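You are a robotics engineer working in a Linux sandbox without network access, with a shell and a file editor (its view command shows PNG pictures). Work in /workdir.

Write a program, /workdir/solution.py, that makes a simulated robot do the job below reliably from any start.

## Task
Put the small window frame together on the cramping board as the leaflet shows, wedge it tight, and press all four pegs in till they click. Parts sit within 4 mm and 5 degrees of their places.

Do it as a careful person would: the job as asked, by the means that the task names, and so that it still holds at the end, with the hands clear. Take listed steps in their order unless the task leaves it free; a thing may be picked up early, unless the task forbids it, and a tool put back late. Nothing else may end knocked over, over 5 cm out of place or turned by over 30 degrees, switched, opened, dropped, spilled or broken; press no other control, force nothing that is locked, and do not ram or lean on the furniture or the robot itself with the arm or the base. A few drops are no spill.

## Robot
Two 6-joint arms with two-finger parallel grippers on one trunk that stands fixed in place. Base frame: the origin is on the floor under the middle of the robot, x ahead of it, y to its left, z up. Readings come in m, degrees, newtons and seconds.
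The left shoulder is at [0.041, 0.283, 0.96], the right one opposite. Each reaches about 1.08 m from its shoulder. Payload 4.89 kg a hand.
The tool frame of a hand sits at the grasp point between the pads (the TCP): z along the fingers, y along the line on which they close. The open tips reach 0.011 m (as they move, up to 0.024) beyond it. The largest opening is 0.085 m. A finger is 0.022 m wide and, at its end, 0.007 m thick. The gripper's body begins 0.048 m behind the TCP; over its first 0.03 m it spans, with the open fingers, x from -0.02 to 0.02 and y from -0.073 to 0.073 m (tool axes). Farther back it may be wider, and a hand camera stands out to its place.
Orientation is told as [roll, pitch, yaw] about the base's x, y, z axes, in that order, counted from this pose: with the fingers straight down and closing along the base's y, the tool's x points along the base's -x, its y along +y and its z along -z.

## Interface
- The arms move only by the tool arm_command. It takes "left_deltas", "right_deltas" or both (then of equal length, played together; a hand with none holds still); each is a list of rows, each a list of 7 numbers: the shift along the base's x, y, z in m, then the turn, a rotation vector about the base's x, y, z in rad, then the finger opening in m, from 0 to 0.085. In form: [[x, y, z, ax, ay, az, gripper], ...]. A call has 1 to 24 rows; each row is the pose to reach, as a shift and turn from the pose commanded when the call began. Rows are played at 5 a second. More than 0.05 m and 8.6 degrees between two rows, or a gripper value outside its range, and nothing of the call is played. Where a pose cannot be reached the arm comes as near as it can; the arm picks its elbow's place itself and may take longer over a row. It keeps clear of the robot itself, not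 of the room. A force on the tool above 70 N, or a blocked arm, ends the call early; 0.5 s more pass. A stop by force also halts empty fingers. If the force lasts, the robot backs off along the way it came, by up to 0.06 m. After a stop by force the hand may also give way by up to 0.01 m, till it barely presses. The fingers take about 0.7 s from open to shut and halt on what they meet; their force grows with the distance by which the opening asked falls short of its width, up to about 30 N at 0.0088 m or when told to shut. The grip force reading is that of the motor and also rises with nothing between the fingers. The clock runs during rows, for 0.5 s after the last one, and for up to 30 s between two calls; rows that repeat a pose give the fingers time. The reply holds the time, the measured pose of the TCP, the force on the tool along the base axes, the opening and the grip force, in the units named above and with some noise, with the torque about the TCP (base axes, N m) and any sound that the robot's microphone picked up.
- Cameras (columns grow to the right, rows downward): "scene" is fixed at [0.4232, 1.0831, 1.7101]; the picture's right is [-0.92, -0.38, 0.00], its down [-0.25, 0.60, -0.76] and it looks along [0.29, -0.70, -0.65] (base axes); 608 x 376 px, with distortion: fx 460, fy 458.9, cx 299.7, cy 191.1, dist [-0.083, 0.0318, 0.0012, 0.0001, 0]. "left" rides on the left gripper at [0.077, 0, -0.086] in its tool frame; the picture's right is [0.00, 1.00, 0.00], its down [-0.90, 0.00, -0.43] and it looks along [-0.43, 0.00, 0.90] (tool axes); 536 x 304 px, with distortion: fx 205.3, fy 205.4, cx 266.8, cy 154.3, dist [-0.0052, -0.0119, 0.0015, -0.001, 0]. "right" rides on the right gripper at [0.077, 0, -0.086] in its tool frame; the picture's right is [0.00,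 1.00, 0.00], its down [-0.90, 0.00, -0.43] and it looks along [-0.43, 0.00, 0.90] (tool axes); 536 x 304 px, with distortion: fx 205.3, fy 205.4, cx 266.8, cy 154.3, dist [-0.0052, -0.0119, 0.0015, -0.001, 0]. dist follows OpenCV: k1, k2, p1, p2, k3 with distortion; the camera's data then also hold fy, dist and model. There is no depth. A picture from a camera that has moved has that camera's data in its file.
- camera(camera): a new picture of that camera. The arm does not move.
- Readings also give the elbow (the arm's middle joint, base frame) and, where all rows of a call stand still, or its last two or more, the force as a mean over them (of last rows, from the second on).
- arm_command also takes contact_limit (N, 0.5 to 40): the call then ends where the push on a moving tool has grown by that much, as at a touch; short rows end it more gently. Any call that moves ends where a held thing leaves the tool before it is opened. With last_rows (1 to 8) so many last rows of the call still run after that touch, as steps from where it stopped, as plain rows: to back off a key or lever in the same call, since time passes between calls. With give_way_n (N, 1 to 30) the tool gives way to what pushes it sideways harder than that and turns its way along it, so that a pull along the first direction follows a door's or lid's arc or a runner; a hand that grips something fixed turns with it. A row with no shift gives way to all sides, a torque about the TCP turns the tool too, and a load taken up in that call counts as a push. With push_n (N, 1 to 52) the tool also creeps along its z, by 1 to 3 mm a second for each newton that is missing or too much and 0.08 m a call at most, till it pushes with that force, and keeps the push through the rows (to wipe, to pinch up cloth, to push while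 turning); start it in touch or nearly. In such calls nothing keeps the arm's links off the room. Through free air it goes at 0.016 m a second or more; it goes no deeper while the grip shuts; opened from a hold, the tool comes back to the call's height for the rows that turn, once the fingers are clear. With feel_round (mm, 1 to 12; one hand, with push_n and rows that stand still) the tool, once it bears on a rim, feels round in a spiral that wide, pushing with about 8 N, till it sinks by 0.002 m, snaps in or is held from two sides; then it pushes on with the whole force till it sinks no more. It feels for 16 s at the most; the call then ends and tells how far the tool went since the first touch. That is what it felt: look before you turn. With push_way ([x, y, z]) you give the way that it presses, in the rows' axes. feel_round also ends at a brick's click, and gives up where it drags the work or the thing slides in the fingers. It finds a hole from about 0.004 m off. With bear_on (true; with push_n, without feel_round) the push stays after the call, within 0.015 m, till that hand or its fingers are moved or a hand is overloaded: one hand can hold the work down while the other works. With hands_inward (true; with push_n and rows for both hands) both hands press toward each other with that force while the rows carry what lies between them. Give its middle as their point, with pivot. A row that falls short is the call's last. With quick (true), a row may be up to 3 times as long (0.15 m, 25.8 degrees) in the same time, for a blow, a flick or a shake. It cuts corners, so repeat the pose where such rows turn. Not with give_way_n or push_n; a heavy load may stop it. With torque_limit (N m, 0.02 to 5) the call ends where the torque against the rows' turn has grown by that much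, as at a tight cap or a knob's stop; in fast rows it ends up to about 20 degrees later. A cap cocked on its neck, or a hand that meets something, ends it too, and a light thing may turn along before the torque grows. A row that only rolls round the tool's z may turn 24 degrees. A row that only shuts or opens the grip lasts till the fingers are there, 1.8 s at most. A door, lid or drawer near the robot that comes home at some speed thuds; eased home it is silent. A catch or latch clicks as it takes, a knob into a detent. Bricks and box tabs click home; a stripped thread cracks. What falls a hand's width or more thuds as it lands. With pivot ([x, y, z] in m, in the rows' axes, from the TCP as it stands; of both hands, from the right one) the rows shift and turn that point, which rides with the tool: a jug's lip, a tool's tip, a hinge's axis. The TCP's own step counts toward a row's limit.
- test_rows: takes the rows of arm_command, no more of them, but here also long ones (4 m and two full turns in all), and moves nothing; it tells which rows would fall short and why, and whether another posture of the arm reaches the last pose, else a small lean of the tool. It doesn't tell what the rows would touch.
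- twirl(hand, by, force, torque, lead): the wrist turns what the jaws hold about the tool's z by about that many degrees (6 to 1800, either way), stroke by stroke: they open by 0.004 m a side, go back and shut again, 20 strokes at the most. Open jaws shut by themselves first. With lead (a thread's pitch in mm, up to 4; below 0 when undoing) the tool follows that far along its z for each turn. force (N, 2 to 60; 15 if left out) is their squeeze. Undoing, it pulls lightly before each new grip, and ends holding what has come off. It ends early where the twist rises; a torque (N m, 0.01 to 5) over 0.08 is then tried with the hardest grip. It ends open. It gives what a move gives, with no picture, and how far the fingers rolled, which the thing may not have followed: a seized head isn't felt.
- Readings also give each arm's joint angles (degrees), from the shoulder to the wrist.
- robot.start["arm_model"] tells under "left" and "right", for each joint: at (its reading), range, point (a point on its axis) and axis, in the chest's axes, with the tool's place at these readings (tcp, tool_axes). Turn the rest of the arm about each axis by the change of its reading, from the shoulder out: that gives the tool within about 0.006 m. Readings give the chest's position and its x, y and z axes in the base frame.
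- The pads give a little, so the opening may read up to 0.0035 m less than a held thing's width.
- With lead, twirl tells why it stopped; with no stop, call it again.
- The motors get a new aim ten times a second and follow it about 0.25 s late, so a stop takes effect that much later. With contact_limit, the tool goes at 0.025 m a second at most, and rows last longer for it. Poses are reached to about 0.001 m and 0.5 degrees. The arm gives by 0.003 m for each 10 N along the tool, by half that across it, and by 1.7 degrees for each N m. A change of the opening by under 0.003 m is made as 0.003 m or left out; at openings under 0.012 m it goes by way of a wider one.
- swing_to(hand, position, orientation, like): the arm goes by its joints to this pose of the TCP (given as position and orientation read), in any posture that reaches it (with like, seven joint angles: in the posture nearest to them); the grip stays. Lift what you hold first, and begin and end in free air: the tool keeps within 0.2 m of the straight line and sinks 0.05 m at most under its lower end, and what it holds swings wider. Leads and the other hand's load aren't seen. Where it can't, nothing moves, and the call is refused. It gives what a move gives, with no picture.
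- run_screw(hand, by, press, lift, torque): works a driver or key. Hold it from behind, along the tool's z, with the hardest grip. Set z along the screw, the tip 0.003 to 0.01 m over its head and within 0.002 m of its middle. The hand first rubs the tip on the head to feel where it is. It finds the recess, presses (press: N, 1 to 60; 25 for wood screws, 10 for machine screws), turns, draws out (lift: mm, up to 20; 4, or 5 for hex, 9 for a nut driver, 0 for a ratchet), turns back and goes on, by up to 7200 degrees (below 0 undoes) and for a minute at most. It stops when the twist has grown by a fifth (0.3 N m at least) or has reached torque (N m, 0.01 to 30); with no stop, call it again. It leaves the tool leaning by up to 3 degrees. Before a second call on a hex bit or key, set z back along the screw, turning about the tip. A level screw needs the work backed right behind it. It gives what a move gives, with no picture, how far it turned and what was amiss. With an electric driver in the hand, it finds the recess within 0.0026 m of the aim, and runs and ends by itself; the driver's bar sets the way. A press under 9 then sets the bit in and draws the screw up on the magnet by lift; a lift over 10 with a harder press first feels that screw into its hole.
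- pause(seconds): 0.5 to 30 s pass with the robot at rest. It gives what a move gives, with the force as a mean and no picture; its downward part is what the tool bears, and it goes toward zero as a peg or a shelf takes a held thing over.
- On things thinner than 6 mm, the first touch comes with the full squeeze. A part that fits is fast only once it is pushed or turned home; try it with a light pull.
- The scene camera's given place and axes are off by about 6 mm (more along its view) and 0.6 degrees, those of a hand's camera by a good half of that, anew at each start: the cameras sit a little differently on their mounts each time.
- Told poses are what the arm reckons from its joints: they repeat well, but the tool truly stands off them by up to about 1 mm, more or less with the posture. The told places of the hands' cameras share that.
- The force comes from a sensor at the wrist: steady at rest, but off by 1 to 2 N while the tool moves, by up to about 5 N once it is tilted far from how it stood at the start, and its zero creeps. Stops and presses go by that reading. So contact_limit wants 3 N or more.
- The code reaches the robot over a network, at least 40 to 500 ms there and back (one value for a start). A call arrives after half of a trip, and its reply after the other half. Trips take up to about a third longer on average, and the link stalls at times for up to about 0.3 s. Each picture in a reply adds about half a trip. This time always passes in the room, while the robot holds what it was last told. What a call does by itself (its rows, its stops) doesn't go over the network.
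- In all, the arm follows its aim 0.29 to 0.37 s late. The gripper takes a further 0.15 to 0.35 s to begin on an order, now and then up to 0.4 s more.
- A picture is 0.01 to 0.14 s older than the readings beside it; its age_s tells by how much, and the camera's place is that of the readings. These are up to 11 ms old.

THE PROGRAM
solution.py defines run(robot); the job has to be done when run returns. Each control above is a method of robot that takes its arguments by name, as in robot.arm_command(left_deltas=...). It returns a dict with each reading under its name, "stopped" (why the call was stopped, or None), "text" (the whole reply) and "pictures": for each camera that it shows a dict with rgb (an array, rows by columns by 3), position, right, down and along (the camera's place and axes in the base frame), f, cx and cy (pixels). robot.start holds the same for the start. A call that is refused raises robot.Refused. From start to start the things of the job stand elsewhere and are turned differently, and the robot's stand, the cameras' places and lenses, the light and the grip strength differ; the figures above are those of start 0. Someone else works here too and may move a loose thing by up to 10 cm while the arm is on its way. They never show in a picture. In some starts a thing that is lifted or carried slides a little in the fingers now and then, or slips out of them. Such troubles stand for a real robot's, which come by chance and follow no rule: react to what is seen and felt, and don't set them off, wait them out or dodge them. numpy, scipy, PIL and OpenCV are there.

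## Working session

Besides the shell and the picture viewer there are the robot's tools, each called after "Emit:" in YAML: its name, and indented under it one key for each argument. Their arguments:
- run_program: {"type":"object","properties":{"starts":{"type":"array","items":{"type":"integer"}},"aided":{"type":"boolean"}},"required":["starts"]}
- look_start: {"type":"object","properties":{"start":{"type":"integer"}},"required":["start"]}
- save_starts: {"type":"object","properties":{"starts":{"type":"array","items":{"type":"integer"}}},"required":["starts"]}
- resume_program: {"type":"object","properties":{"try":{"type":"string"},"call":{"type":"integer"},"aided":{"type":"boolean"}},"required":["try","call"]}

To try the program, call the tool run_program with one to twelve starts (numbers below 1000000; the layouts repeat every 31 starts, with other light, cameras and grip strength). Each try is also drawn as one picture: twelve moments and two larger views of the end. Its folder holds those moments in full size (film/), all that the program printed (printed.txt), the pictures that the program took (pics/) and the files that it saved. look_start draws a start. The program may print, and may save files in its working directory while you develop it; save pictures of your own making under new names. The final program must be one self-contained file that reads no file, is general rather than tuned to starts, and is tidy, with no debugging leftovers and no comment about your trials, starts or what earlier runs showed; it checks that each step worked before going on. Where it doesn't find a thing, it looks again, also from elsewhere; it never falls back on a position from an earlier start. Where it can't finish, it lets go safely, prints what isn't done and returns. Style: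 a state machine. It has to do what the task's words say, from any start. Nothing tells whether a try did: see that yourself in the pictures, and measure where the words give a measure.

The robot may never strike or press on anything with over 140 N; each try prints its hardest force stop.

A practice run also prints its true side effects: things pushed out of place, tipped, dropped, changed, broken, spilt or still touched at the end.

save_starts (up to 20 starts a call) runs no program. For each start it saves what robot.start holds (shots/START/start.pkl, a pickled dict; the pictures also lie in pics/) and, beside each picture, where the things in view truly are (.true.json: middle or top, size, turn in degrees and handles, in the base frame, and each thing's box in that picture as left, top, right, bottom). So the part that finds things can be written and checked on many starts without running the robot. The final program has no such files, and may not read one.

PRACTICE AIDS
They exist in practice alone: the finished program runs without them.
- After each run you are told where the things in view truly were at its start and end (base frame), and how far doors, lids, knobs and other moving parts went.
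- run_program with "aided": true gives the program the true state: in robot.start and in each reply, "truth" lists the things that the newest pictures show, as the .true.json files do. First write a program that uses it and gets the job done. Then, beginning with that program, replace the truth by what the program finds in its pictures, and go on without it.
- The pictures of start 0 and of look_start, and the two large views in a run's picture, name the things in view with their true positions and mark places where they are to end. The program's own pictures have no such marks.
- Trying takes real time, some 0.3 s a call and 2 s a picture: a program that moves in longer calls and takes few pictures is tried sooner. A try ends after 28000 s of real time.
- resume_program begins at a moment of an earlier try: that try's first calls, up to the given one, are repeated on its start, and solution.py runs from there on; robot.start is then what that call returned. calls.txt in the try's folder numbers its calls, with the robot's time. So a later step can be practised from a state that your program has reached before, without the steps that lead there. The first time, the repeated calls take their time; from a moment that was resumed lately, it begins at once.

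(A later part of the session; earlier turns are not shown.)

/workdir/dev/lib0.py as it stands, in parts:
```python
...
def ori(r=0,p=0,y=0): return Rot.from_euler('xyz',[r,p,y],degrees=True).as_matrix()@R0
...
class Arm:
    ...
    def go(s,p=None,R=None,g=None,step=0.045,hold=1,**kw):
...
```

```bash
cd /workdir; cat $(ls -d runs/* | tail -1)/printed.txt | grep -v -E '^(down|grip)' | cut -c1-190
```

```text
    [([0.801, 0.255, 0.755], 166.0, 0), ([0.797, 0.356, 0.755], -179.0, 0)]
lift 12.0 [0.792, 0.3562, 0.8403] cmd [0.7923 0.3559 0.8411] F [0.0, 0.0, -1.5] w 0.0401 [] []
side 23.4 [0.8872, 0.0243, 0.7937] cmd [0.8872 0.0243 0.7937] F [0.1, -0.5, -3.0] w 0.0401 ['stopped in row 11 (left hand): the force on the tool changed by as muc'] []
push 36.5 [0.873, 0.0188, 0.7905] cmd [0.873  0.0188 0.7905] F [-1.6, 0.4, 0.5] w 0.0607 ['stopped in row 19 (left hand): the force on the tool changed by as muc'] []
    [([0.801, 0.255, 0.755], 166.0, 0), ([0.908, 0.02, 0.777], 90.0, 0)]
    [([0.723, -0.202, 0.755], -178.0, 0), ([0.728, -0.336, 0.755], 47.0, 0)]
lift 54.3 [0.7281, -0.3357, 0.8406] cmd [ 0.728  -0.336   0.8411] F [-0.6, 0.0, -1.2] w 0.0439 [] []
in 64.4 [0.8326, -0.0754, 0.7927] cmd [ 0.8353 -0.0761  0.7931] F [-9.6, -0.2, 1.8] w 0.0439 [] []
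    [([0.723, -0.202, 0.755], -178.0, 0), ([0.833, -0.076, 0.777], 0.0, 0)]
    [([0.723, -0.202, 0.755], -178.0, 0), ([0.833, -0.076, 0.777], 0.0, 0)]
lift 78.2 [0.7138, -0.2024, 0.8438] cmd [ 0.7137 -0.2023  0.844 ] F [0.5, -0.4, -0.5] w 0.0439 [] []
in 88.3 [0.8236, 0.1143, 0.7957] cmd [0.826  0.1139 0.796 ] F [-7.7, -1.1, 0.8] w 0.0439 [] []
    [([0.833, 0.114, 0.777], -180.0, 0), ([0.833, -0.076, 0.777], 0.0, 0)]
    [([0.801, 0.255, 0.755], 166.0, 0), ([0.908, 0.019, 0.777], 90.0, 0)]
lift 106.5 [0.8015, 0.2549, 0.8418] cmd [0.801  0.255  0.8416] F [0.3, -0.1, -2.4] w 0.0401 [] []
set 113.6 [0.7177, 0.0191, 0.7937] cmd [0.7173 0.0189 0.7936] F [-0.1, -0.3, -1.2] w 0.0401 [] []
    [([0.718, 0.019, 0.777], -90.0, 0), ([0.908, 0.019, 0.777], 90.0, 0)]
in 116.6 [0.7316, 0.0194, 0.7934] cmd [0.7313 0.0189 0.7936] F [-0.6, -0.1, 0.3] w 0.0401 [] []
in 119.6 [0.7476, 0.0194, 0.7938] cmd [0.7473 0.0189 0.7936] F [0.2, -0.7, 0.3] w 0.0401 [] []
in 122.0 [0.7574, 0.0194, 0.7936] cmd [0.7573 0.0189 0.7936] F [-1.0, -0.1, -0.3] w 0.0401 [] []
in 123.7 [0.7579, 0.0192, 0.7936] cmd [0.7623 0.0189 0.7936] F [-15.0, 3.2, 1.3] w 0.0401 [] []
open 125.9 [0.7577, 0.0193, 0.7936] cmd [0.7623 0.0189 0.7936] F [-0.6, -0.4, 0.3] w 0.0605 [] []
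    [([0.758, 0.019, 0.777], -90.0, 0), ([0.908, 0.019, 0.777], 90.0, 0)]
    [([1.006, -0.205, 0.77], 105.0, 0), ([0.94, -0.216, 0.77], -174.0, 0)]
lift 141.8 [0.936, -0.2158, 0.8714] cmd [ 0.9358 -0.216   0.8718] F [-0.2, 0.2, -1.8] w 0.024 [] []
    [([1.006, -0.205, 0.77], 105.0, 0), ([0.941, -0.216, 0.84], -174.0, 0)]
    [([1.006, -0.205, 0.77], 105.0, 0), ([0.705, 0.104, 0.795], -174.0, 1)]
dog 148.7 [0.7006, 0.104, 0.8198] cmd [0.7006 0.1039 0.8198] F [-0.3, 0.6, -1.4] w 0.024 [] []
dog 151.1 [0.7011, 0.1042, 0.8096] cmd [0.7006 0.1039 0.8098] F [0.2, 0.3, -1.4] w 0.0235 [] []
dog 152.9 [0.7008, 0.1043, 0.8055] cmd [0.7006 0.1039 0.8058] F [-0.3, 0.5, -0.8] w 0.0235 [] []
dog 154.6 [0.7007, 0.1043, 0.8039] cmd [0.7006 0.1039 0.8018] F [-0.6, -0.2, 4.4] w 0.0235 [] []
    [([1.006, -0.205, 0.77], 105.0, 0), ([0.705, 0.105, 0.772], -174.0, 0)]
    [([1.006, -0.205, 0.77], 105.0, 0), ([0.705, 0.105, 0.772], -174.0, 0)]
lift 169.7 [0.996, -0.2052, 0.8693] cmd [ 0.9958 -0.205   0.8699] F [0.2, 0.3, -1.4] w 0.0235 [] []
    [([1.006, -0.205, 0.84], 105.0, 0), ([0.705, 0.105, 0.772], -174.0, 0)]
    [([0.704, -0.066, 0.795], 105.0, 0), ([0.705, 0.105, 0.772], -174.0, 0)]
dog 176.4 [0.6944, -0.0656, 0.8175] cmd [ 0.6946 -0.0661  0.8179] F [1.5, 0.7, -0.6] w 0.0235 [] []
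dog 178.7 [0.6947, -0.0656, 0.8074] cmd [ 0.6946 -0.0661  0.8079] F [0.1, 0.1, -0.2] w 0.0235 [] []
dog 180.5 [0.6944, -0.0655, 0.8038] cmd [ 0.6946 -0.0661  0.8039] F [0.5, 0.1, -0.5] w 0.0235 [] []
dog 182.3 [0.6946, -0.0655, 0.8014] cmd [ 0.6946 -0.0661  0.7999] F [-0.5, 0.1, 3.2] w 0.0235 [] []
    [([0.705, -0.065, 0.772], 105.0, 0), ([0.705, 0.105, 0.772], -174.0, 0)]
    [([0.73, 0.524, 0.752], -32.0, 0), ([0.875, 0.472, 0.752], 18.0, 0)]
lift 199.6 [0.8897, 0.4772, 0.8404] cmd [0.8897 0.4772 0.8404] F [0.1, 0.1, -0.2] w 0.0 ['stopped in row 5 (left hand): the held thing left the tool; the comman'] []
    [([0.73, 0.524, 0.752], -32.0, 0), ([0.912, 0.479, 0.752], 14.0, 0)]
lift 209.3 [0.9266, 0.4836, 0.8403] cmd [0.9263 0.4836 0.8401] F [0.1, -0.2, -0.9] w 0.0245 [] []
    [([0.73, 0.524, 0.752], -32.0, 0), ([0.911, 0.481, 0.822], 15.0, 0)]
set 218.4 [0.7121, 0.0281, 0.7933] cmd [0.7138 0.0283 0.7921] F [-7.0, -0.4, 4.0] w 0.024 [] []
    [([0.73, 0.524, 0.752], -32.0, 0), ([0.713, 0.044, 0.774], -107.0, 0)]
behind 231.6 [0.7067, -0.0229, 0.7915] cmd [ 0.7065 -0.0229  0.7912] F [-0.2, 0.0, 0.6] w 0.0 [] []
wedge -0.015 239.1 [0.7226, 0.0275, 0.7913] cmd [0.7223 0.0279 0.7912] F [-0.5, -0.3, 0.0] w 0.0 [] []
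wedge -0.005 241.7 [0.7227, 0.038, 0.7912] cmd [0.7223 0.0379 0.7912] F [-0.1, -0.4, -0.1] w 0.0 [] []
wedge -0.002 243.4 [0.7225, 0.0405, 0.7909] cmd [0.7223 0.0409 0.7912] F [0.0, -0.1, 0.3] w 0.0 [] []
wedge 0 245.2 [0.7223, 0.0427, 0.7907] cmd [0.7223 0.0429 0.7912] F [-0.3, -0.7, 0.1] w 0.0 [] []
wedge 0.002 247.0 [0.7226, 0.0449, 0.7907] cmd [0.7223 0.0449 0.7912] F [0.1, -0.4, 0.2] w 0.0 [] []
wedge 0.004 248.8 [0.7227, 0.0471, 0.7908] cmd [0.7223 0.0469 0.7912] F [0.0, 0.1, 0.1] w 0.0 [] []
wedge 0.006 250.3 [0.7219, 0.0488, 0.7909] cmd [0.7223 0.0489 0.7912] F [0.2, -0.9, 0.2] w 0.0 [] []
wedge 0.008 252.1 [0.7223, 0.0492, 0.7909] cmd [0.7223 0.0509 0.7912] F [0.8, -5.0, -0.3] w 0.0 [] []
wedge 0.01 253.1 [0.7235, 0.0469, 0.7916] cmd [0.7235 0.0469 0.7916] F [-0.1, 0.3, -0.2] w 0.0 ['stopped in row 2 (left hand): the force on the tool passed its limit a'] []
wedge 0.012 255.4 [0.7227, 0.0501, 0.7918] cmd [0.7223 0.0549 0.7912] F [4.2, -11.3, -0.2] w 0.0 [] []
wedge 0.015 257.2 [0.7227, 0.0512, 0.7919] cmd [0.7223 0.0579 0.7912] F [4.8, -18.1, 0.0] w 0.0 [] []
    [([0.73, 0.524, 0.752], -32.0, 0), ([0.728, 0.112, 0.776], -95.0, 2)]
    [([0.73, 0.524, 0.752], -32.0, 0), ([0.728, 0.112, 0.776], -95.0, 2)]
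lift 273.8 [0.7421, 0.5158, 0.8399] cmd [0.7427 0.5161 0.8401] F [0.3, -0.1, -0.5] w 0.024 [] []
    [([0.729, 0.524, 0.822], -31.0, 0), ([0.728, 0.112, 0.776], -95.0, 2)]
set 282.1 [0.7138, -0.1415, 0.7921] cmd [ 0.7138 -0.1417  0.7921] F [-0.1, -0.1, 0.5] w 0.0 [] []
    [([0.765, 0.362, 0.752], -74.0, 0), ([0.728, 0.112, 0.776], -95.0, 2)]
behind 294.7 [0.7067, -0.1931, 0.791] cmd [ 0.7065 -0.1929  0.7912] F [-0.4, 0.0, 0.6] w 0.0 [] []
wedge -0.015 302.3 [0.7224, -0.1419, 0.7909] cmd [ 0.7223 -0.1421  0.7912] F [-0.1, -0.5, -0.1] w 0.0 [] []
wedge -0.005 304.6 [0.7219, -0.1319, 0.7903] cmd [ 0.7223 -0.1321  0.7912] F [0.0, -0.4, -0.2] w 0.0 [] []
wedge -0.002 306.4 [0.7224, -0.1286, 0.7914] cmd [ 0.7223 -0.1291  0.7912] F [-0.1, -0.7, -0.1] w 0.0 [] []
wedge 0 308.2 [0.7224, -0.1276, 0.7913] cmd [ 0.7223 -0.1271  0.7912] F [-0.1, -0.3, -0.3] w 0.0 [] []
wedge 0.002 309.9 [0.7224, -0.1252, 0.7911] cmd [ 0.7223 -0.1251  0.7912] F [0.0, -0.6, -0.3] w 0.0 [] []
wedge 0.004 311.7 [0.7226, -0.1227, 0.7913] cmd [ 0.7223 -0.1231  0.7912] F [0.1, -0.7, -0.1] w 0.0 [] []
wedge 0.006 313.5 [0.7228, -0.1212, 0.7909] cmd [ 0.7223 -0.1211  0.7912] F [-0.2, -0.4, 0.0] w 0.0 [] []
wedge 0.008 315.2 [0.7227, -0.1191, 0.7909] cmd [ 0.7223 -0.1191  0.7912] F [-0.3, -0.3, 0.1] w 0.0 [] []
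wedge 0.01 316.8 [0.722, -0.1175, 0.7909] cmd [ 0.7223 -0.1171  0.7912] F [0.3, -0.3, 0.2] w 0.0 [] []
wedge 0.012 318.6 [0.7222, -0.1152, 0.7908] cmd [ 0.7223 -0.1151  0.7912] F [0.0, -0.6, -0.3] w 0.0 [] []
wedge 0.015 320.3 [0.7226, -0.1119, 0.7906] cmd [ 0.7223 -0.1121  0.7912] F [-0.4, -0.3, 0.3] w 0.0 [] []
    [([0.765, 0.362, 0.752], -74.0, 0), ([0.728, 0.112, 0.776], -95.0, 2)]
    [([0.881, -0.275, 0.773], -13.0, 0), ([0.871, -0.318, 0.773], -13.0, 0), ([0.861, -0.361, 0.773], -13.0, 0), ([0.851, -0.404, 0.773], -13.0, 0)]
lift 338.6 [0.868, -0.2781, 0.8767] cmd [ 0.8681 -0.2785  0.8765] F [-0.4, -0.4, -0.2] w 0.0101 [] []
    [([0.881, -0.275, 0.843], -14.0, 1), ([0.871, -0.318, 0.773], -13.0, 0), ([0.861, -0.361, 0.773], -13.0, 0), ([0.851, -0.404, 0.773], -13.0, 0)]
    [([0.902, 0.114, 0.821], 2.0, 1), ([0.871, -0.318, 0.773], -13.0, 0), ([0.861, -0.361, 0.773], -13.0, 0), ([0.851, -0.404, 0.773], -13.0, 0)]
peg -0.003 345.3 [0.8897, 0.1078, 0.8476] cmd [0.8907 0.1072 0.8475] F [0.1, -0.9, 0.7] w 0.0101 [] []
peg -0.008 347.1 [0.89, 0.1078, 0.8415] cmd [0.8907 0.1072 0.8425] F [0.4, -1.0, 1.0] w 0.0101 [] []
peg -0.012 348.9 [0.8903, 0.1078, 0.8386] cmd [0.8907 0.1072 0.8385] F [0.5, -0.9, 1.2] w 0.0101 [] []
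peg -0.016 350.6 [0.8905, 0.1078, 0.8347] cmd [0.8907 0.1072 0.8345] F [0.4, -0.9, 1.2] w 0.0101 [] []
peg -0.02 352.4 [0.8903, 0.108, 0.8308] cmd [0.8907 0.1072 0.8305] F [0.7, -0.6, 1.0] w 0.0101 [] []
peg -0.024 354.2 [0.8905, 0.108, 0.8263] cmd [0.8907 0.1072 0.8265] F [-0.1, -0.5, 0.8] w 0.0101 [] []
peg -0.028 355.9 [0.8907, 0.108, 0.8253] cmd [0.8907 0.1072 0.8225] F [-1.2, -0.7, 5.3] w 0.0101 [] []
    [([0.903, 0.115, 0.792], 0.0, 0), ([0.871, -0.318, 0.773], -13.0, 0), ([0.861, -0.361, 0.773], -13.0, 0), ([0.851, -0.404, 0.773], -13.0, 0)]
press 0.002 365.4 [0.8978, 0.1124, 0.8429] cmd [0.8989 0.1119 0.8413] F [-0.1, -1.7, 4.3] w 0.0 [] []
press 0.005 367.0 [0.8978, 0.1124, 0.8428] cmd [0.8989 0.1119 0.8383] F [-0.6, -1.4, 7.6] w 0.0 [] []
press 0.008 368.6 [0.8978, 0.1126, 0.8426] cmd [0.8989 0.1119 0.8353] F [-1.3, -1.9, 11.8] w 0.0 [] []
press 0.011 370.1 [0.898, 0.1125, 0.8425] cmd [0.8989 0.1119 0.8323] F [-1.9, -1.2, 15.5] w 0.0 [] []
press 0.014 371.7 [0.8983, 0.1128, 0.8422] cmd [0.8989 0.1119 0.8293] F [-1.7, -2.6, 19.5] w 0.0 [] []
press 0.017 373.3 [0.8984, 0.113, 0.842] cmd [0.8989 0.1119 0.8263] F [-3.4, -3.2, 23.9] w 0.0 [] []
press 0.020 374.8 [0.898, 0.1127, 0.8411] cmd [0.8989 0.1119 0.8233] F [-4.2, -2.5, 26.9] w 0.0 ['heard: snap'] []
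press 0.023 376.4 [0.898, 0.1127, 0.841] cmd [0.8989 0.1119 0.8203] F [-4.7, -2.5, 30.4] w 0.0 [] []
press 0.026 377.9 [0.8979, 0.1127, 0.8409] cmd [0.8989 0.1119 0.8173] F [-6.0, -3.3, 34.8] w 0.0 [] []
press 0.029 379.5 [0.8979, 0.1127, 0.8408] cmd [0.8989 0.1119 0.8143] F [-6.4, -3.6, 39.0] w 0.0 [] []
press 0.032 381.1 [0.8978, 0.1127, 0.8408] cmd [0.8989 0.1119 0.8113] F [-7.6, -4.4, 43.0] w 0.0 [] []
press 0.035 382.7 [0.8978, 0.1126, 0.8407] cmd [0.8989 0.1119 0.8083] F [-7.9, -4.2, 47.7] w 0.0 [] []
    [([0.903, 0.115, 0.791], -1.0, 0), ([0.871, -0.318, 0.773], -13.0, 0), ([0.861, -0.361, 0.773], -13.0, 0), ([0.851, -0.404, 0.773], -13.0, 0)]
    [([0.903, 0.115, 0.791], -1.0, 0), ([0.871, -0.318, 0.773], -13.0, 0), ([0.861, -0.361, 0.773], -13.0, 0), ([0.851, -0.404, 0.773], -13.0, 0)]
lift 395.1 [0.8665, -0.3168, 0.8801] cmd [ 0.8669 -0.317   0.8801] F [-0.5, -0.2, 0.8] w 0.0101 [] []
    [([0.903, 0.115, 0.791], -1.0, 0), ([0.871, -0.318, 0.843], -13.0, 1), ([0.861, -0.361, 0.773], -13.0, 0), ([0.851, -0.404, 0.773], -13.0, 0)]
    [([0.903, 0.115, 0.791], -1.0, 0), ([0.902, -0.076, 0.82], -1.0, 1), ([0.861, -0.361, 0.773], -13.0, 0), ([0.851, -0.404, 0.773], -13.0, 0)]
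peg -0.003 401.0 [0.8977, -0.0757, 0.851] cmd [ 0.898  -0.0761  0.8511] F [0.2, -0.1, 0.6] w 0.0101 [] []
peg -0.008 402.8 [0.898, -0.0754, 0.8462] cmd [ 0.898  -0.0761  0.8461] F [0.3, 0.7, 0.8] w 0.0101 [] []
peg -0.012 404.6 [0.898, -0.0753, 0.8418] cmd [ 0.898  -0.0761  0.8421] F [0.2, 0.3, 0.7] w 0.0101 [] []
peg -0.016 406.4 [0.8981, -0.0751, 0.8379] cmd [ 0.898  -0.0761  0.8381] F [-0.1, 0.6, 1.2] w 0.0101 [] []
peg -0.02 408.1 [0.8979, -0.0753, 0.8339] cmd [ 0.898  -0.0761  0.8341] F [-1.1, -0.1, 1.1] w 0.0101 [] []
peg -0.024 409.9 [0.8981, -0.0753, 0.8301] cmd [ 0.898  -0.0761  0.8301] F [-1.2, 0.0, 0.7] w 0.0101 [] []
peg -0.028 411.6 [0.8979, -0.0753, 0.829] cmd [ 0.898  -0.0761  0.8261] F [-0.3, -0.1, 5.6] w 0.0101 [] []
    [([0.903, 0.115, 0.791], -1.0, 0), ([0.902, -0.075, 0.792], -1.0, 0), ([0.861, -0.361, 0.773], -13.0, 0), ([0.851, -0.404, 0.773], -13.0, 0)]
press 0.002 421.1 [0.9086, -0.0759, 0.8421] cmd [ 0.9089 -0.0761  0.8408] F [-0.5, -0.3, 4.5] w 0.0 [] []
press 0.005 422.7 [0.9088, -0.0757, 0.842] cmd [ 0.9089 -0.0761  0.8378] F [-0.3, -0.6, 7.8] w 0.0 [] []
press 0.008 424.4 [0.9089, -0.0756, 0.8417] cmd [ 0.9089 -0.0761  0.8348] F [-0.6, -0.7, 12.8] w 0.0 [] []
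press 0.011 425.9 [0.9092, -0.0755, 0.8407] cmd [ 0.9089 -0.0761  0.8318] F [-1.2, -1.0, 15.6] w 0.0 ['heard: snap'] []
press 0.014 427.5 [0.909, -0.0756, 0.8406] cmd [ 0.9089 -0.0761  0.8288] F [-1.0, -0.6, 19.8] w 0.0 [] []
press 0.017 429.1 [0.9093, -0.0755, 0.8405] cmd [ 0.9089 -0.0761  0.8258] F [-2.0, -1.2, 25.1] w 0.0 [] []
press 0.020 430.7 [0.9094, -0.0754, 0.8405] cmd [ 0.9089 -0.0761  0.8228] F [-2.4, -1.6, 29.7] w 0.0 [] []
press 0.023 432.2 [0.9094, -0.0753, 0.8404] cmd [ 0.9089 -0.0761  0.8198] F [-3.5, -1.8, 34.8] w 0.0 [] []
press 0.026 433.8 [0.9095, -0.0752, 0.8404] cmd [ 0.9089 -0.0761  0.8168] F [-4.8, -2.0, 39.4] w 0.0 [] []
press 0.029 435.4 [0.9095, -0.0751, 0.8404] cmd [ 0.9089 -0.0761  0.8138] F [-5.6, -2.5, 43.5] w 0.0 [] []
press 0.032 437.0 [0.9095, -0.0751, 0.8403] cmd [ 0.9089 -0.0761  0.8108] F [-6.8, -3.2, 48.8] w 0.0 [] []
    [([0.903, 0.115, 0.791], -1.0, 0), ([0.903, -0.075, 0.791], 0.0, 0), ([0.861, -0.361, 0.773], -13.0, 0), ([0.851, -0.404, 0.773], -13.0, 0)]
    [([0.903, 0.115, 0.791], -1.0, 0), ([0.903, -0.075, 0.791], 0.0, 0), ([0.861, -0.361, 0.773], -13.0, 0), ([0.851, -0.404, 0.773], -13.0, 0)]
lift 448.6 [0.8606, -0.3607, 0.8801] cmd [ 0.861  -0.361   0.8805] F [-0.3, 0.3, 0.4] w 0.0101 [] []
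    [([0.903, 0.115, 0.791], -1.0, 0), ([0.903, -0.075, 0.791], 0.0, 0), ([0.861, -0.361, 0.843], -13.0, 0), ([0.851, -0.404, 0.773], -13.0, 0)]
    [([0.903, 0.115, 0.791], -1.0, 0), ([0.903, -0.075, 0.791], 0.0, 0), ([0.762, 0.114, 0.82], 0.0, 0), ([0.851, -0.404, 0.773], -13.0, 0)]
peg -0.003 455.7 [0.7616, 0.1148, 0.8513] cmd [0.7623 0.1139 0.8515] F [-0.8, 0.9, 1.2] w 0.0101 [] []
peg -0.008 457.4 [0.7621, 0.1138, 0.8464] cmd [0.7623 0.1139 0.8465] F [-0.4, 0.4, 0.7] w 0.0101 [] []
peg -0.012 459.2 [0.762, 0.1139, 0.8423] cmd [0.7623 0.1139 0.8425] F [-0.4, 0.1, 1.2] w 0.0101 [] []
peg -0.016 461.0 [0.7619, 0.1139, 0.8382] cmd [0.7623 0.1139 0.8385] F [0.2, 0.2, 0.5] w 0.0101 [] []
peg -0.02 462.8 [0.762, 0.114, 0.834] cmd [0.7623 0.1139 0.8345] F [-0.9, 0.0, 0.6] w 0.0101 [] []
peg -0.024 464.5 [0.7619, 0.1139, 0.8305] cmd [0.7623 0.1139 0.8305] F [-0.1, 0.1, 0.4] w 0.0101 [] []
peg -0.028 466.3 [0.7621, 0.1141, 0.8295] cmd [0.7623 0.1139 0.8265] F [-1.6, 0.3, 5.1] w 0.0101 [] []
    [([0.903, 0.115, 0.791], -1.0, 0), ([0.903, -0.075, 0.791], 0.0, 0), ([0.763, 0.114, 0.792], 1.0, 0), ([0.851, -0.404, 0.773], -13.0, 0)]
press 0.002 475.7 [0.7621, 0.1141, 0.8407] cmd [0.7623 0.1139 0.8392] F [-0.5, 0.6, 3.8] w 0.0 [] []
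press 0.005 477.3 [0.7624, 0.1145, 0.8405] cmd [0.7623 0.1139 0.8362] F [-1.0, 0.1, 9.3] w 0.0 [] []
press 0.008 478.9 [0.7626, 0.1149, 0.8404] cmd [0.7623 0.1139 0.8332] F [-1.3, -0.3, 14.6] w 0.0 [] []
press 0.011 480.4 [0.7626, 0.115, 0.8403] cmd [0.7623 0.1139 0.8302] F [-0.7, -0.5, 17.4] w 0.0 [] []
press 0.014 482.0 [0.7621, 0.1148, 0.8392] cmd [0.7623 0.1139 0.8272] F [-3.3, -2.4, 21.7] w 0.0 ['heard: snap'] []
press 0.017 483.6 [0.7621, 0.1148, 0.8392] cmd [0.7623 0.1139 0.8242] F [-3.7, -2.3, 26.4] w 0.0 [] []
press 0.020 485.1 [0.7621, 0.1148, 0.8391] cmd [0.7623 0.1139 0.8212] F [-4.8, -3.3, 31.4] w 0.0 [] []
press 0.023 486.7 [0.7622, 0.1149, 0.8391] cmd [0.7623 0.1139 0.8182] F [-6.4, -4.3, 36.6] w 0.0 [] []
press 0.026 488.3 [0.7622, 0.1149, 0.839] cmd [0.7623 0.1139 0.8152] F [-7.7, -5.3, 41.8] w 0.0 [] []
press 0.029 489.9 [0.7622, 0.1149, 0.839] cmd [0.7623 0.1139 0.8122] F [-8.6, -5.9, 46.9] w 0.0 [] []
    [([0.903, 0.115, 0.791], -1.0, 0), ([0.903, -0.075, 0.791], 0.0, 0), ([0.763, 0.115, 0.791], 1.0, 0), ([0.851, -0.404, 0.773], -13.0, 0)]
    [([0.903, 0.115, 0.791], -1.0, 0), ([0.903, -0.075, 0.791], 0.0, 0), ([0.763, 0.115, 0.791], 1.0, 0), ([0.851, -0.404, 0.773], -13.0, 0)]
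lift 502.5 [0.8509, -0.4034, 0.8803] cmd [ 0.851  -0.404   0.8805] F [-0.9, 0.4, 0.4] w 0.0101 [] []
    [([0.903, 0.115, 0.791], -1.0, 0), ([0.903, -0.075, 0.791], 0.0, 0), ([0.763, 0.115, 0.791], 1.0, 0), ([0.851, -0.404, 0.843], -13.0, 1)]
    [([0.903, 0.115, 0.791], -1.0, 0), ([0.903, -0.075, 0.791], 0.0, 0), ([0.763, 0.115, 0.791], 1.0, 0), ([0.762, -0.076, 0.82], 0.0, 0)]
peg -0.003 508.8 [0.7616, -0.0759, 0.8512] cmd [ 0.7623 -0.0761  0.8515] F [0.1, 0.6, 1.0] w 0.0101 [] []
peg -0.008 510.6 [0.7619, -0.0757, 0.8461] cmd [ 0.7623 -0.0761  0.8465] F [-0.1, 0.7, 0.9] w 0.0101 [] []
peg -0.012 512.4 [0.7619, -0.0757, 0.8421] cmd [ 0.7623 -0.0761  0.8425] F [-0.6, 0.5, 0.0] w 0.0101 [] []
peg -0.016 514.1 [0.762, -0.0759, 0.8383] cmd [ 0.7623 -0.0761  0.8385] F [0.0, 0.3, 0.9] w 0.0101 [] []
peg -0.02 515.9 [0.7619, -0.0756, 0.8342] cmd [ 0.7623 -0.0761  0.8345] F [-0.5, 0.6, 0.8] w 0.0101 [] []
peg -0.024 517.6 [0.7618, -0.0757, 0.8302] cmd [ 0.7623 -0.0761  0.8305] F [-0.8, 0.8, 0.7] w 0.0101 [] []
peg -0.028 519.4 [0.7623, -0.0755, 0.8299] cmd [ 0.7623 -0.0761  0.8265] F [-1.7, 0.1, 6.2] w 0.0101 [] []
    [([0.903, 0.115, 0.791], -1.0, 0), ([0.903, -0.075, 0.791], 0.0, 0), ([0.763, 0.115, 0.791], 1.0, 0), ([0.762, -0.075, 0.792], 0.0, 0)]
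press 0.002 528.9 [0.7621, -0.0754, 0.8408] cmd [ 0.7623 -0.0761  0.8392] F [-0.5, 0.1, 4.2] w 0.0 [] []
press 0.005 530.4 [0.762, -0.0754, 0.8405] cmd [ 0.7623 -0.0761  0.8362] F [-0.3, 0.3, 9.7] w 0.0 [] []
press 0.008 532.0 [0.7626, -0.0749, 0.8396] cmd [ 0.7623 -0.0761  0.8332] F [-2.4, -0.3, 12.7] w 0.0 ['heard: snap'] []
press 0.011 533.6 [0.7624, -0.0751, 0.8395] cmd [ 0.7623 -0.0761  0.8302] F [-1.4, 0.4, 17.9] w 0.0 [] []
press 0.014 535.1 [0.7625, -0.075, 0.8394] cmd [ 0.7623 -0.0761  0.8272] F [-3.0, -0.2, 23.3] w 0.0 [] []
press 0.017 536.7 [0.7627, -0.0752, 0.8393] cmd [ 0.7623 -0.0761  0.8242] F [-5.4, 0.1, 29.2] w 0.0 [] []
press 0.020 538.3 [0.7628, -0.075, 0.8393] cmd [ 0.7623 -0.0761  0.8212] F [-6.7, -0.2, 35.2] w 0.0 [] []
press 0.023 539.9 [0.763, -0.0749, 0.8392] cmd [ 0.7623 -0.0761  0.8182] F [-7.6, -0.6, 40.7] w 0.0 [] []
press 0.026 541.5 [0.7632, -0.0748, 0.8391] cmd [ 0.7623 -0.0761  0.8152] F [-9.5, -1.3, 46.7] w 0.0 [] []
    [([0.903, 0.115, 0.791], -1.0, 0), ([0.903, -0.075, 0.791], 0.0, 0), ([0.763, 0.115, 0.791], 1.0, 0), ([0.762, -0.075, 0.791], 0.0, 0)]
```

```bash
cd /workdir; grep -nE " (231.6|239.1|257.2|320.3|320.4) s" runs/007_start0/calls.txt; cat dev/lib0.py | sed "s/print('STOP',.*s.sync/s.sync/" > dev/head1.py; cat >> dev/head1.py <<'E'
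B=np.array([0.8023,0.0189,0.762])
def ext(w): return 0.011+np.sqrt(0.0575**2-(w/2-0.0055)**2)-0.044
def T(yaw,t=0): return ori(0,-t,yaw)
def tip(p,R,w): return np.array(p)-R[:,2]*ext(w)
up=lambda h:np.array([0,0,h])
def say(tag,A,rep):
    h=A.h; extra=[l[:70] for l in rep['text'].split('\n') if not l.startswith(('time','left_','right_','chest','left joints','right joints','stops so','hardest'))]
    print(tag,rep['time'],rep[h+'_position'],'F',rep[h+'_ft_force'],extra or ''); return rep
def truth(robot,cam,*names):
    r=robot.camera(camera=cam); ts=[t for t in r['truth'] if t['name'] in names]
    print('   ',[(t['name'][-5:],t['centre'],t['yaw'],t['tilt']) for t in ts]); return ts
E
cat dev/head1.py > solution.py; cat >> solution.py <<'E'
def run(robot):
    L=Arm(robot,'left'); L.g=0; y=0.085; R=T(90,0)
    q2=tip(B+[-0.080,y-0.05-0.011,0.005],R,0)
    L.go(q2+[0,-0.003,0],R,step=0.003,hold=2)
    for dy in (0,0.002,0.003,0.004,0.005,0.006,0.007,0.008,0.009,0.01,0.011,0.012,0.013,0.014,0.016,0.018):
        rep=say('wedge %g'%dy,L,L.go(q2+[0,dy,0],step=0.0005,hold=3))
        if dy in (0,0.004,0.006,0.008,0.011,0.014): truth(robot,'left','cramp wedge','round dog')
        if rep['left_ft_force'][1]<-20: break
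    L.go(L.p+[0,-0.02,0]); truth(robot,'left','cramp wedge','round dog'); L.go(L.p+up(0.05)); L.go([0.73,0.1,0.84],T(0),0.085); truth(robot,'left','cramp wedge','round dog','frame stile')
    robot.pause(seconds=30); truth(robot,'left','cramp wedge','round dog','frame stile')
E
```

```text
128:128 231.6 s arm_command
130:130 239.1 s arm_command
140:140 257.2 s arm_command
173:173 320.3 s arm_command
```

Emit:
resume_program:
  try: "007_start0"
  call: 130
  aided: true

```text
start 0: the program ran to its end; ended at 313 s after 30 calls; force stops 0; side effects: none; picture: runs/008_start0/film.png
truly, at the start (base frame, m): frame stile middle [0.801, 0.255, 0.755], turned 166.0 degrees; frame rail middle [0.723, -0.202, 0.755], turned -178.0 degrees; cramp wedge middle [0.73, 0.524, 0.752], turned -32.0 degrees; frame stile middle [0.797, 0.356, 0.755], turned -179.0 degrees; frame rail middle [0.728, -0.336, 0.755], turned 47.0 degrees; cramp wedge middle [0.875, 0.472, 0.752], turned 18.0 degrees; round dog middle [1.006, -0.205, 0.77], turned 105.0 degrees; round dog middle [0.94, -0.216, 0.77], turned -174.0 degrees; frame peg middle [0.881, -0.275, 0.773], turned -13.0 degrees; frame peg middle [0.871, -0.318, 0.773], turned -13.0 degrees; frame peg middle [0.861, -0.361, 0.773], turned -13.0 degrees; frame peg middle [0.851, -0.404, 0.773], turned -13.0 degrees
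truly, at the end (base frame, m): frame stile middle [0.758, 0.019, 0.777], turned -90.0 degrees; frame rail middle [0.833, 0.113, 0.777], turned 180.0 degrees; cramp wedge middle [0.73, 0.524, 0.752], turned -32.0 degrees; frame stile middle [0.908, 0.018, 0.777], turned 90.0 degrees; frame rail middle [0.833, -0.077, 0.777], turned 0.0 degrees; cramp wedge middle [0.728, 0.114, 0.775], turned -94.0 degrees; round dog middle [0.705, -0.065, 0.772], turned 105.0 degrees; round dog middle [0.704, 0.106, 0.774], turned -169.0 degrees; frame peg middle [0.881, -0.275, 0.773], turned -13.0 degrees; frame peg middle [0.871, -0.318, 0.773], turned -13.0 degrees; frame peg middle [0.861, -0.361, 0.773], turned -13.0 degrees; peg block middle [0.889, -0.345, 0.752], turned -103.0 degrees; leaflet middle [1.145, 0.011, 0.873], turned -92.0 degrees
.8 [0.7223, 0.0456, 0.7909] F [-0.3, -0.5, 0.2] 
wedge 0.004 250.8 [0.7226, 0.0472, 0.7911] F [0.1, -0.4, 0.0] 
    [('wedge', [0.73, 0.524, 0.752], -32.0, 0), ('wedge', [0.728, 0.109, 0.774], -95.0, 0), ('d dog', [0.705, -0.065, 0.772], 105.0, 0), ('d dog', [0.705, 0.105, 0.772], -168.0, 0)]
wedge 0.005 252.7 [0.7222, 0.048, 0.791] F [0.0, -0.3, 0.2] 
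wedge 0.006 254.7 [0.722, 0.0488, 0.7908] F [0.2, -1.3, 0.1] 
    [('wedge', [0.73, 0.524, 0.752], -32.0, 0), ('wedge', [0.728, 0.11, 0.774], -95.0, 0), ('d dog', [0.705, -0.065, 0.772], 105.0, 0), ('d dog', [0.705, 0.105, 0.772], -168.0, 0)]
wedge 0.007 257.0 [0.7221, 0.0491, 0.7908] F [-1.1, -3.4, 0.1] 
wedge 0.008 258.9 [0.7223, 0.0498, 0.7915] F [0.5, -5.0, 0.9] 
    [('wedge', [0.73, 0.524, 0.752], -32.0, 0), ('wedge', [0.728, 0.111, 0.774], -95.0, 0), ('d dog', [0.705, -0.065, 0.772], 105.0, 0), ('d dog', [0.705, 0.106, 0.774], -166.0, 3)]
wedge 0.009 261.1 [0.7223, 0.0502, 0.7916] F [0.7, -5.8, 0.1] 
wedge 0.01 263.1 [0.7221, 0.0508, 0.7917] F [2.0, -8.4, -0.5] 
wedge 0.011 264.9 [0.7222, 0.0511, 0.7916] F [-0.8, -8.7, 1.3] 
    [('wedge', [0.73, 0.524, 0.752], -32.0, 0), ('wedge', [0.728, 0.112, 0.774], -95.0, 1), ('d dog', [0.705, -0.065, 0.772], 105.0, 0), ('d dog', [0.705, 0.106, 0.774], -166.0, 3)]
wedge 0.012 267.1 [0.7221, 0.0516, 0.7918] F [0.9, -11.2, 0.0] 
wedge 0.013 269.0 [0.7222, 0.052, 0.7918] F [0.3, -11.3, 1.1] 
wedge 0.014 271.0 [0.7224, 0.0525, 0.7917] F [1.6, -13.5, 0.7] 
    [('wedge', [0.73, 0.524, 0.752], -32.0, 0), ('wedge', [0.728, 0.113, 0.774], -95.0, 1), ('d dog', [0.705, -0.065, 0.772], 105.0, 0), ('d dog', [0.705, 0.106, 0.774], -166.0, 3)]
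wedge 0.016 273.6 [0.7222, 0.0531, 0.7918] F [0.4, -16.6, 0.8] 
wedge 0.018 276.1 [0.7223, 0.0539, 0.7922] F [2.2, -19.7, 0.1] 
    [('wedge', [0.73, 0.524, 0.752], -32.0, 0), ('wedge', [0.728, 0.114, 0.775], -94.0, 1), ('d dog', [0.705, -0.065, 0.772], 105.0, 0), ('d dog', [0.704, 0.106, 0.774], -169.0, 4)]
    [('stile', [0.758, 0.019, 0.777], -90.0, 0), ('wedge', [0.73, 0.524, 0.752], -32.0, 0), ('stile', [0.908, 0.018, 0.777], 90.0, 0), ('wedge', [0.728, 0.114, 0.775], -94.0, 1), ('d dog', [0.705, -0.065, 0.772], 105.0, 0), ('d dog', [0.704, 0.106, 0.774], -169.0, 4)]
    [('stile', [0.758, 0.019, 0.777], -90.0, 0), ('wedge', [0.73, 0.524, 0.752], -32.0, 0), ('stile', [0.908, 0.018, 0.777], 90.0, 0), ('wedge', [0.728, 0.114, 0.775], -94.0, 1), ('d dog', [0.705, -0.065, 0.772], 105.0, 0), ('d dog', [0.704, 0.106, 0.774], -169.0, 4)]
```

```bash
cd /workdir
F=($(ls runs/007_start0/pics/*t.png)); echo ${#F[@]}; echo ${F[@]##*/}
```

```text
49
000_left.png 000_right.png 003_left.png 026_left.png 031_right.png 044_right.png 048_right.png 061_right.png 066_left.png 076_left.png 085_left.png 090_right.png 096_right.png 100_right.png 108_right.png 111_right.png 117_right.png 121_right.png 129_right.png 133_left.png 141_left.png 147_left.png 154_left.png 174_left.png 179_left.png 184_left.png 191_left.png 211_left.png 217_right.png 222_right.png 225_right.png 236_right.png 253_right.png 257_right.png 262_right.png 265_right.png 276_right.png 292_right.png 295_right.png 300_right.png 304_right.png 314_right.png 329_right.png 332_right.png 337_right.png 341_right.png 351_right.png 365_right.png 367_right.png
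```

```bash
cd /workdir; cat dev/head1.py > solution.py; cat >> solution.py <<'E'
def run(robot):
    L=Arm(robot,'left'); Rr=Arm(robot,'right')
    L.go([0.68,0.10,0.95],T(90),0.085)
    Rr.go([0.68,-0.15,0.95],ori(0,0,0)); Rr.go([0.68,-0.15,1.0],ori(0,0,90)); Rr.go([0.68,-0.03,1.0],ori(0,-64,90))
    for g in (0.085,0.05,0.025,0.0):
        say('g',L,L.go(g=g,hold=3)); r=robot.camera(camera='right'); robot.camera(camera='left')
    L.go(R=T(0)); robot.camera(camera='right')
    L.go([0.68,0.10,0.89]); robot.camera(camera='right')
E
```

```text
(no output)
```

Emit:
run_program:
  starts: [0]
  aided: true

```text
start 0: the program ran to its end; ended at 27 s after 20 calls; force stops 0; side effects: none; picture: runs/009_start0/film.png
truly, at the start (base frame, m): frame stile middle [0.801, 0.255, 0.755], turned 166.0 degrees; frame rail middle [0.723, -0.202, 0.755], turned -178.0 degrees; cramp wedge middle [0.73, 0.524, 0.752], turned -32.0 degrees; frame stile middle [0.797, 0.356, 0.755], turned -179.0 degrees; frame rail middle [0.728, -0.336, 0.755], turned 47.0 degrees; cramp wedge middle [0.875, 0.472, 0.752], turned 18.0 degrees; round dog middle [1.006, -0.205, 0.77], turned 105.0 degrees; round dog middle [0.94, -0.216, 0.77], turned -174.0 degrees; frame peg middle [0.881, -0.275, 0.773], turned -13.0 degrees; frame peg middle [0.871, -0.318, 0.773], turned -13.0 degrees; frame peg middle [0.861, -0.361, 0.773], turned -13.0 degrees; frame peg middle [0.851, -0.404, 0.773], turned -13.0 degrees
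truly, at the end (base frame, m): frame stile middle [0.801, 0.255, 0.755], turned 166.0 degrees; frame rail middle [0.723, -0.202, 0.755], turned -178.0 degrees; cramp wedge middle [0.73, 0.524, 0.752], turned -32.0 degrees; frame stile middle [0.797, 0.356, 0.755], turned -179.0 degrees; cramp wedge middle [0.875, 0.472, 0.752], turned 18.0 degrees; round dog middle [1.006, -0.205, 0.77], turned 105.0 degrees; round dog middle [0.94, -0.216, 0.77], turned -174.0 degrees; frame peg middle [0.881, -0.275, 0.773], turned -13.0 degrees; frame peg middle [0.871, -0.318, 0.773], turned -13.0 degrees
g 13.0 [0.68, 0.1001, 0.9501] F [0.0, -0.3, 0.1] 
g 15.6 [0.68, 0.1001, 0.9501] F [0.0, 0.0, 0.1] 
g 18.3 [0.68, 0.1001, 0.9501] F [0.2, -0.4, -0.1] 
g 20.8 [0.68, 0.1001, 0.9501] F [0.3, 0.1, -0.2]
```

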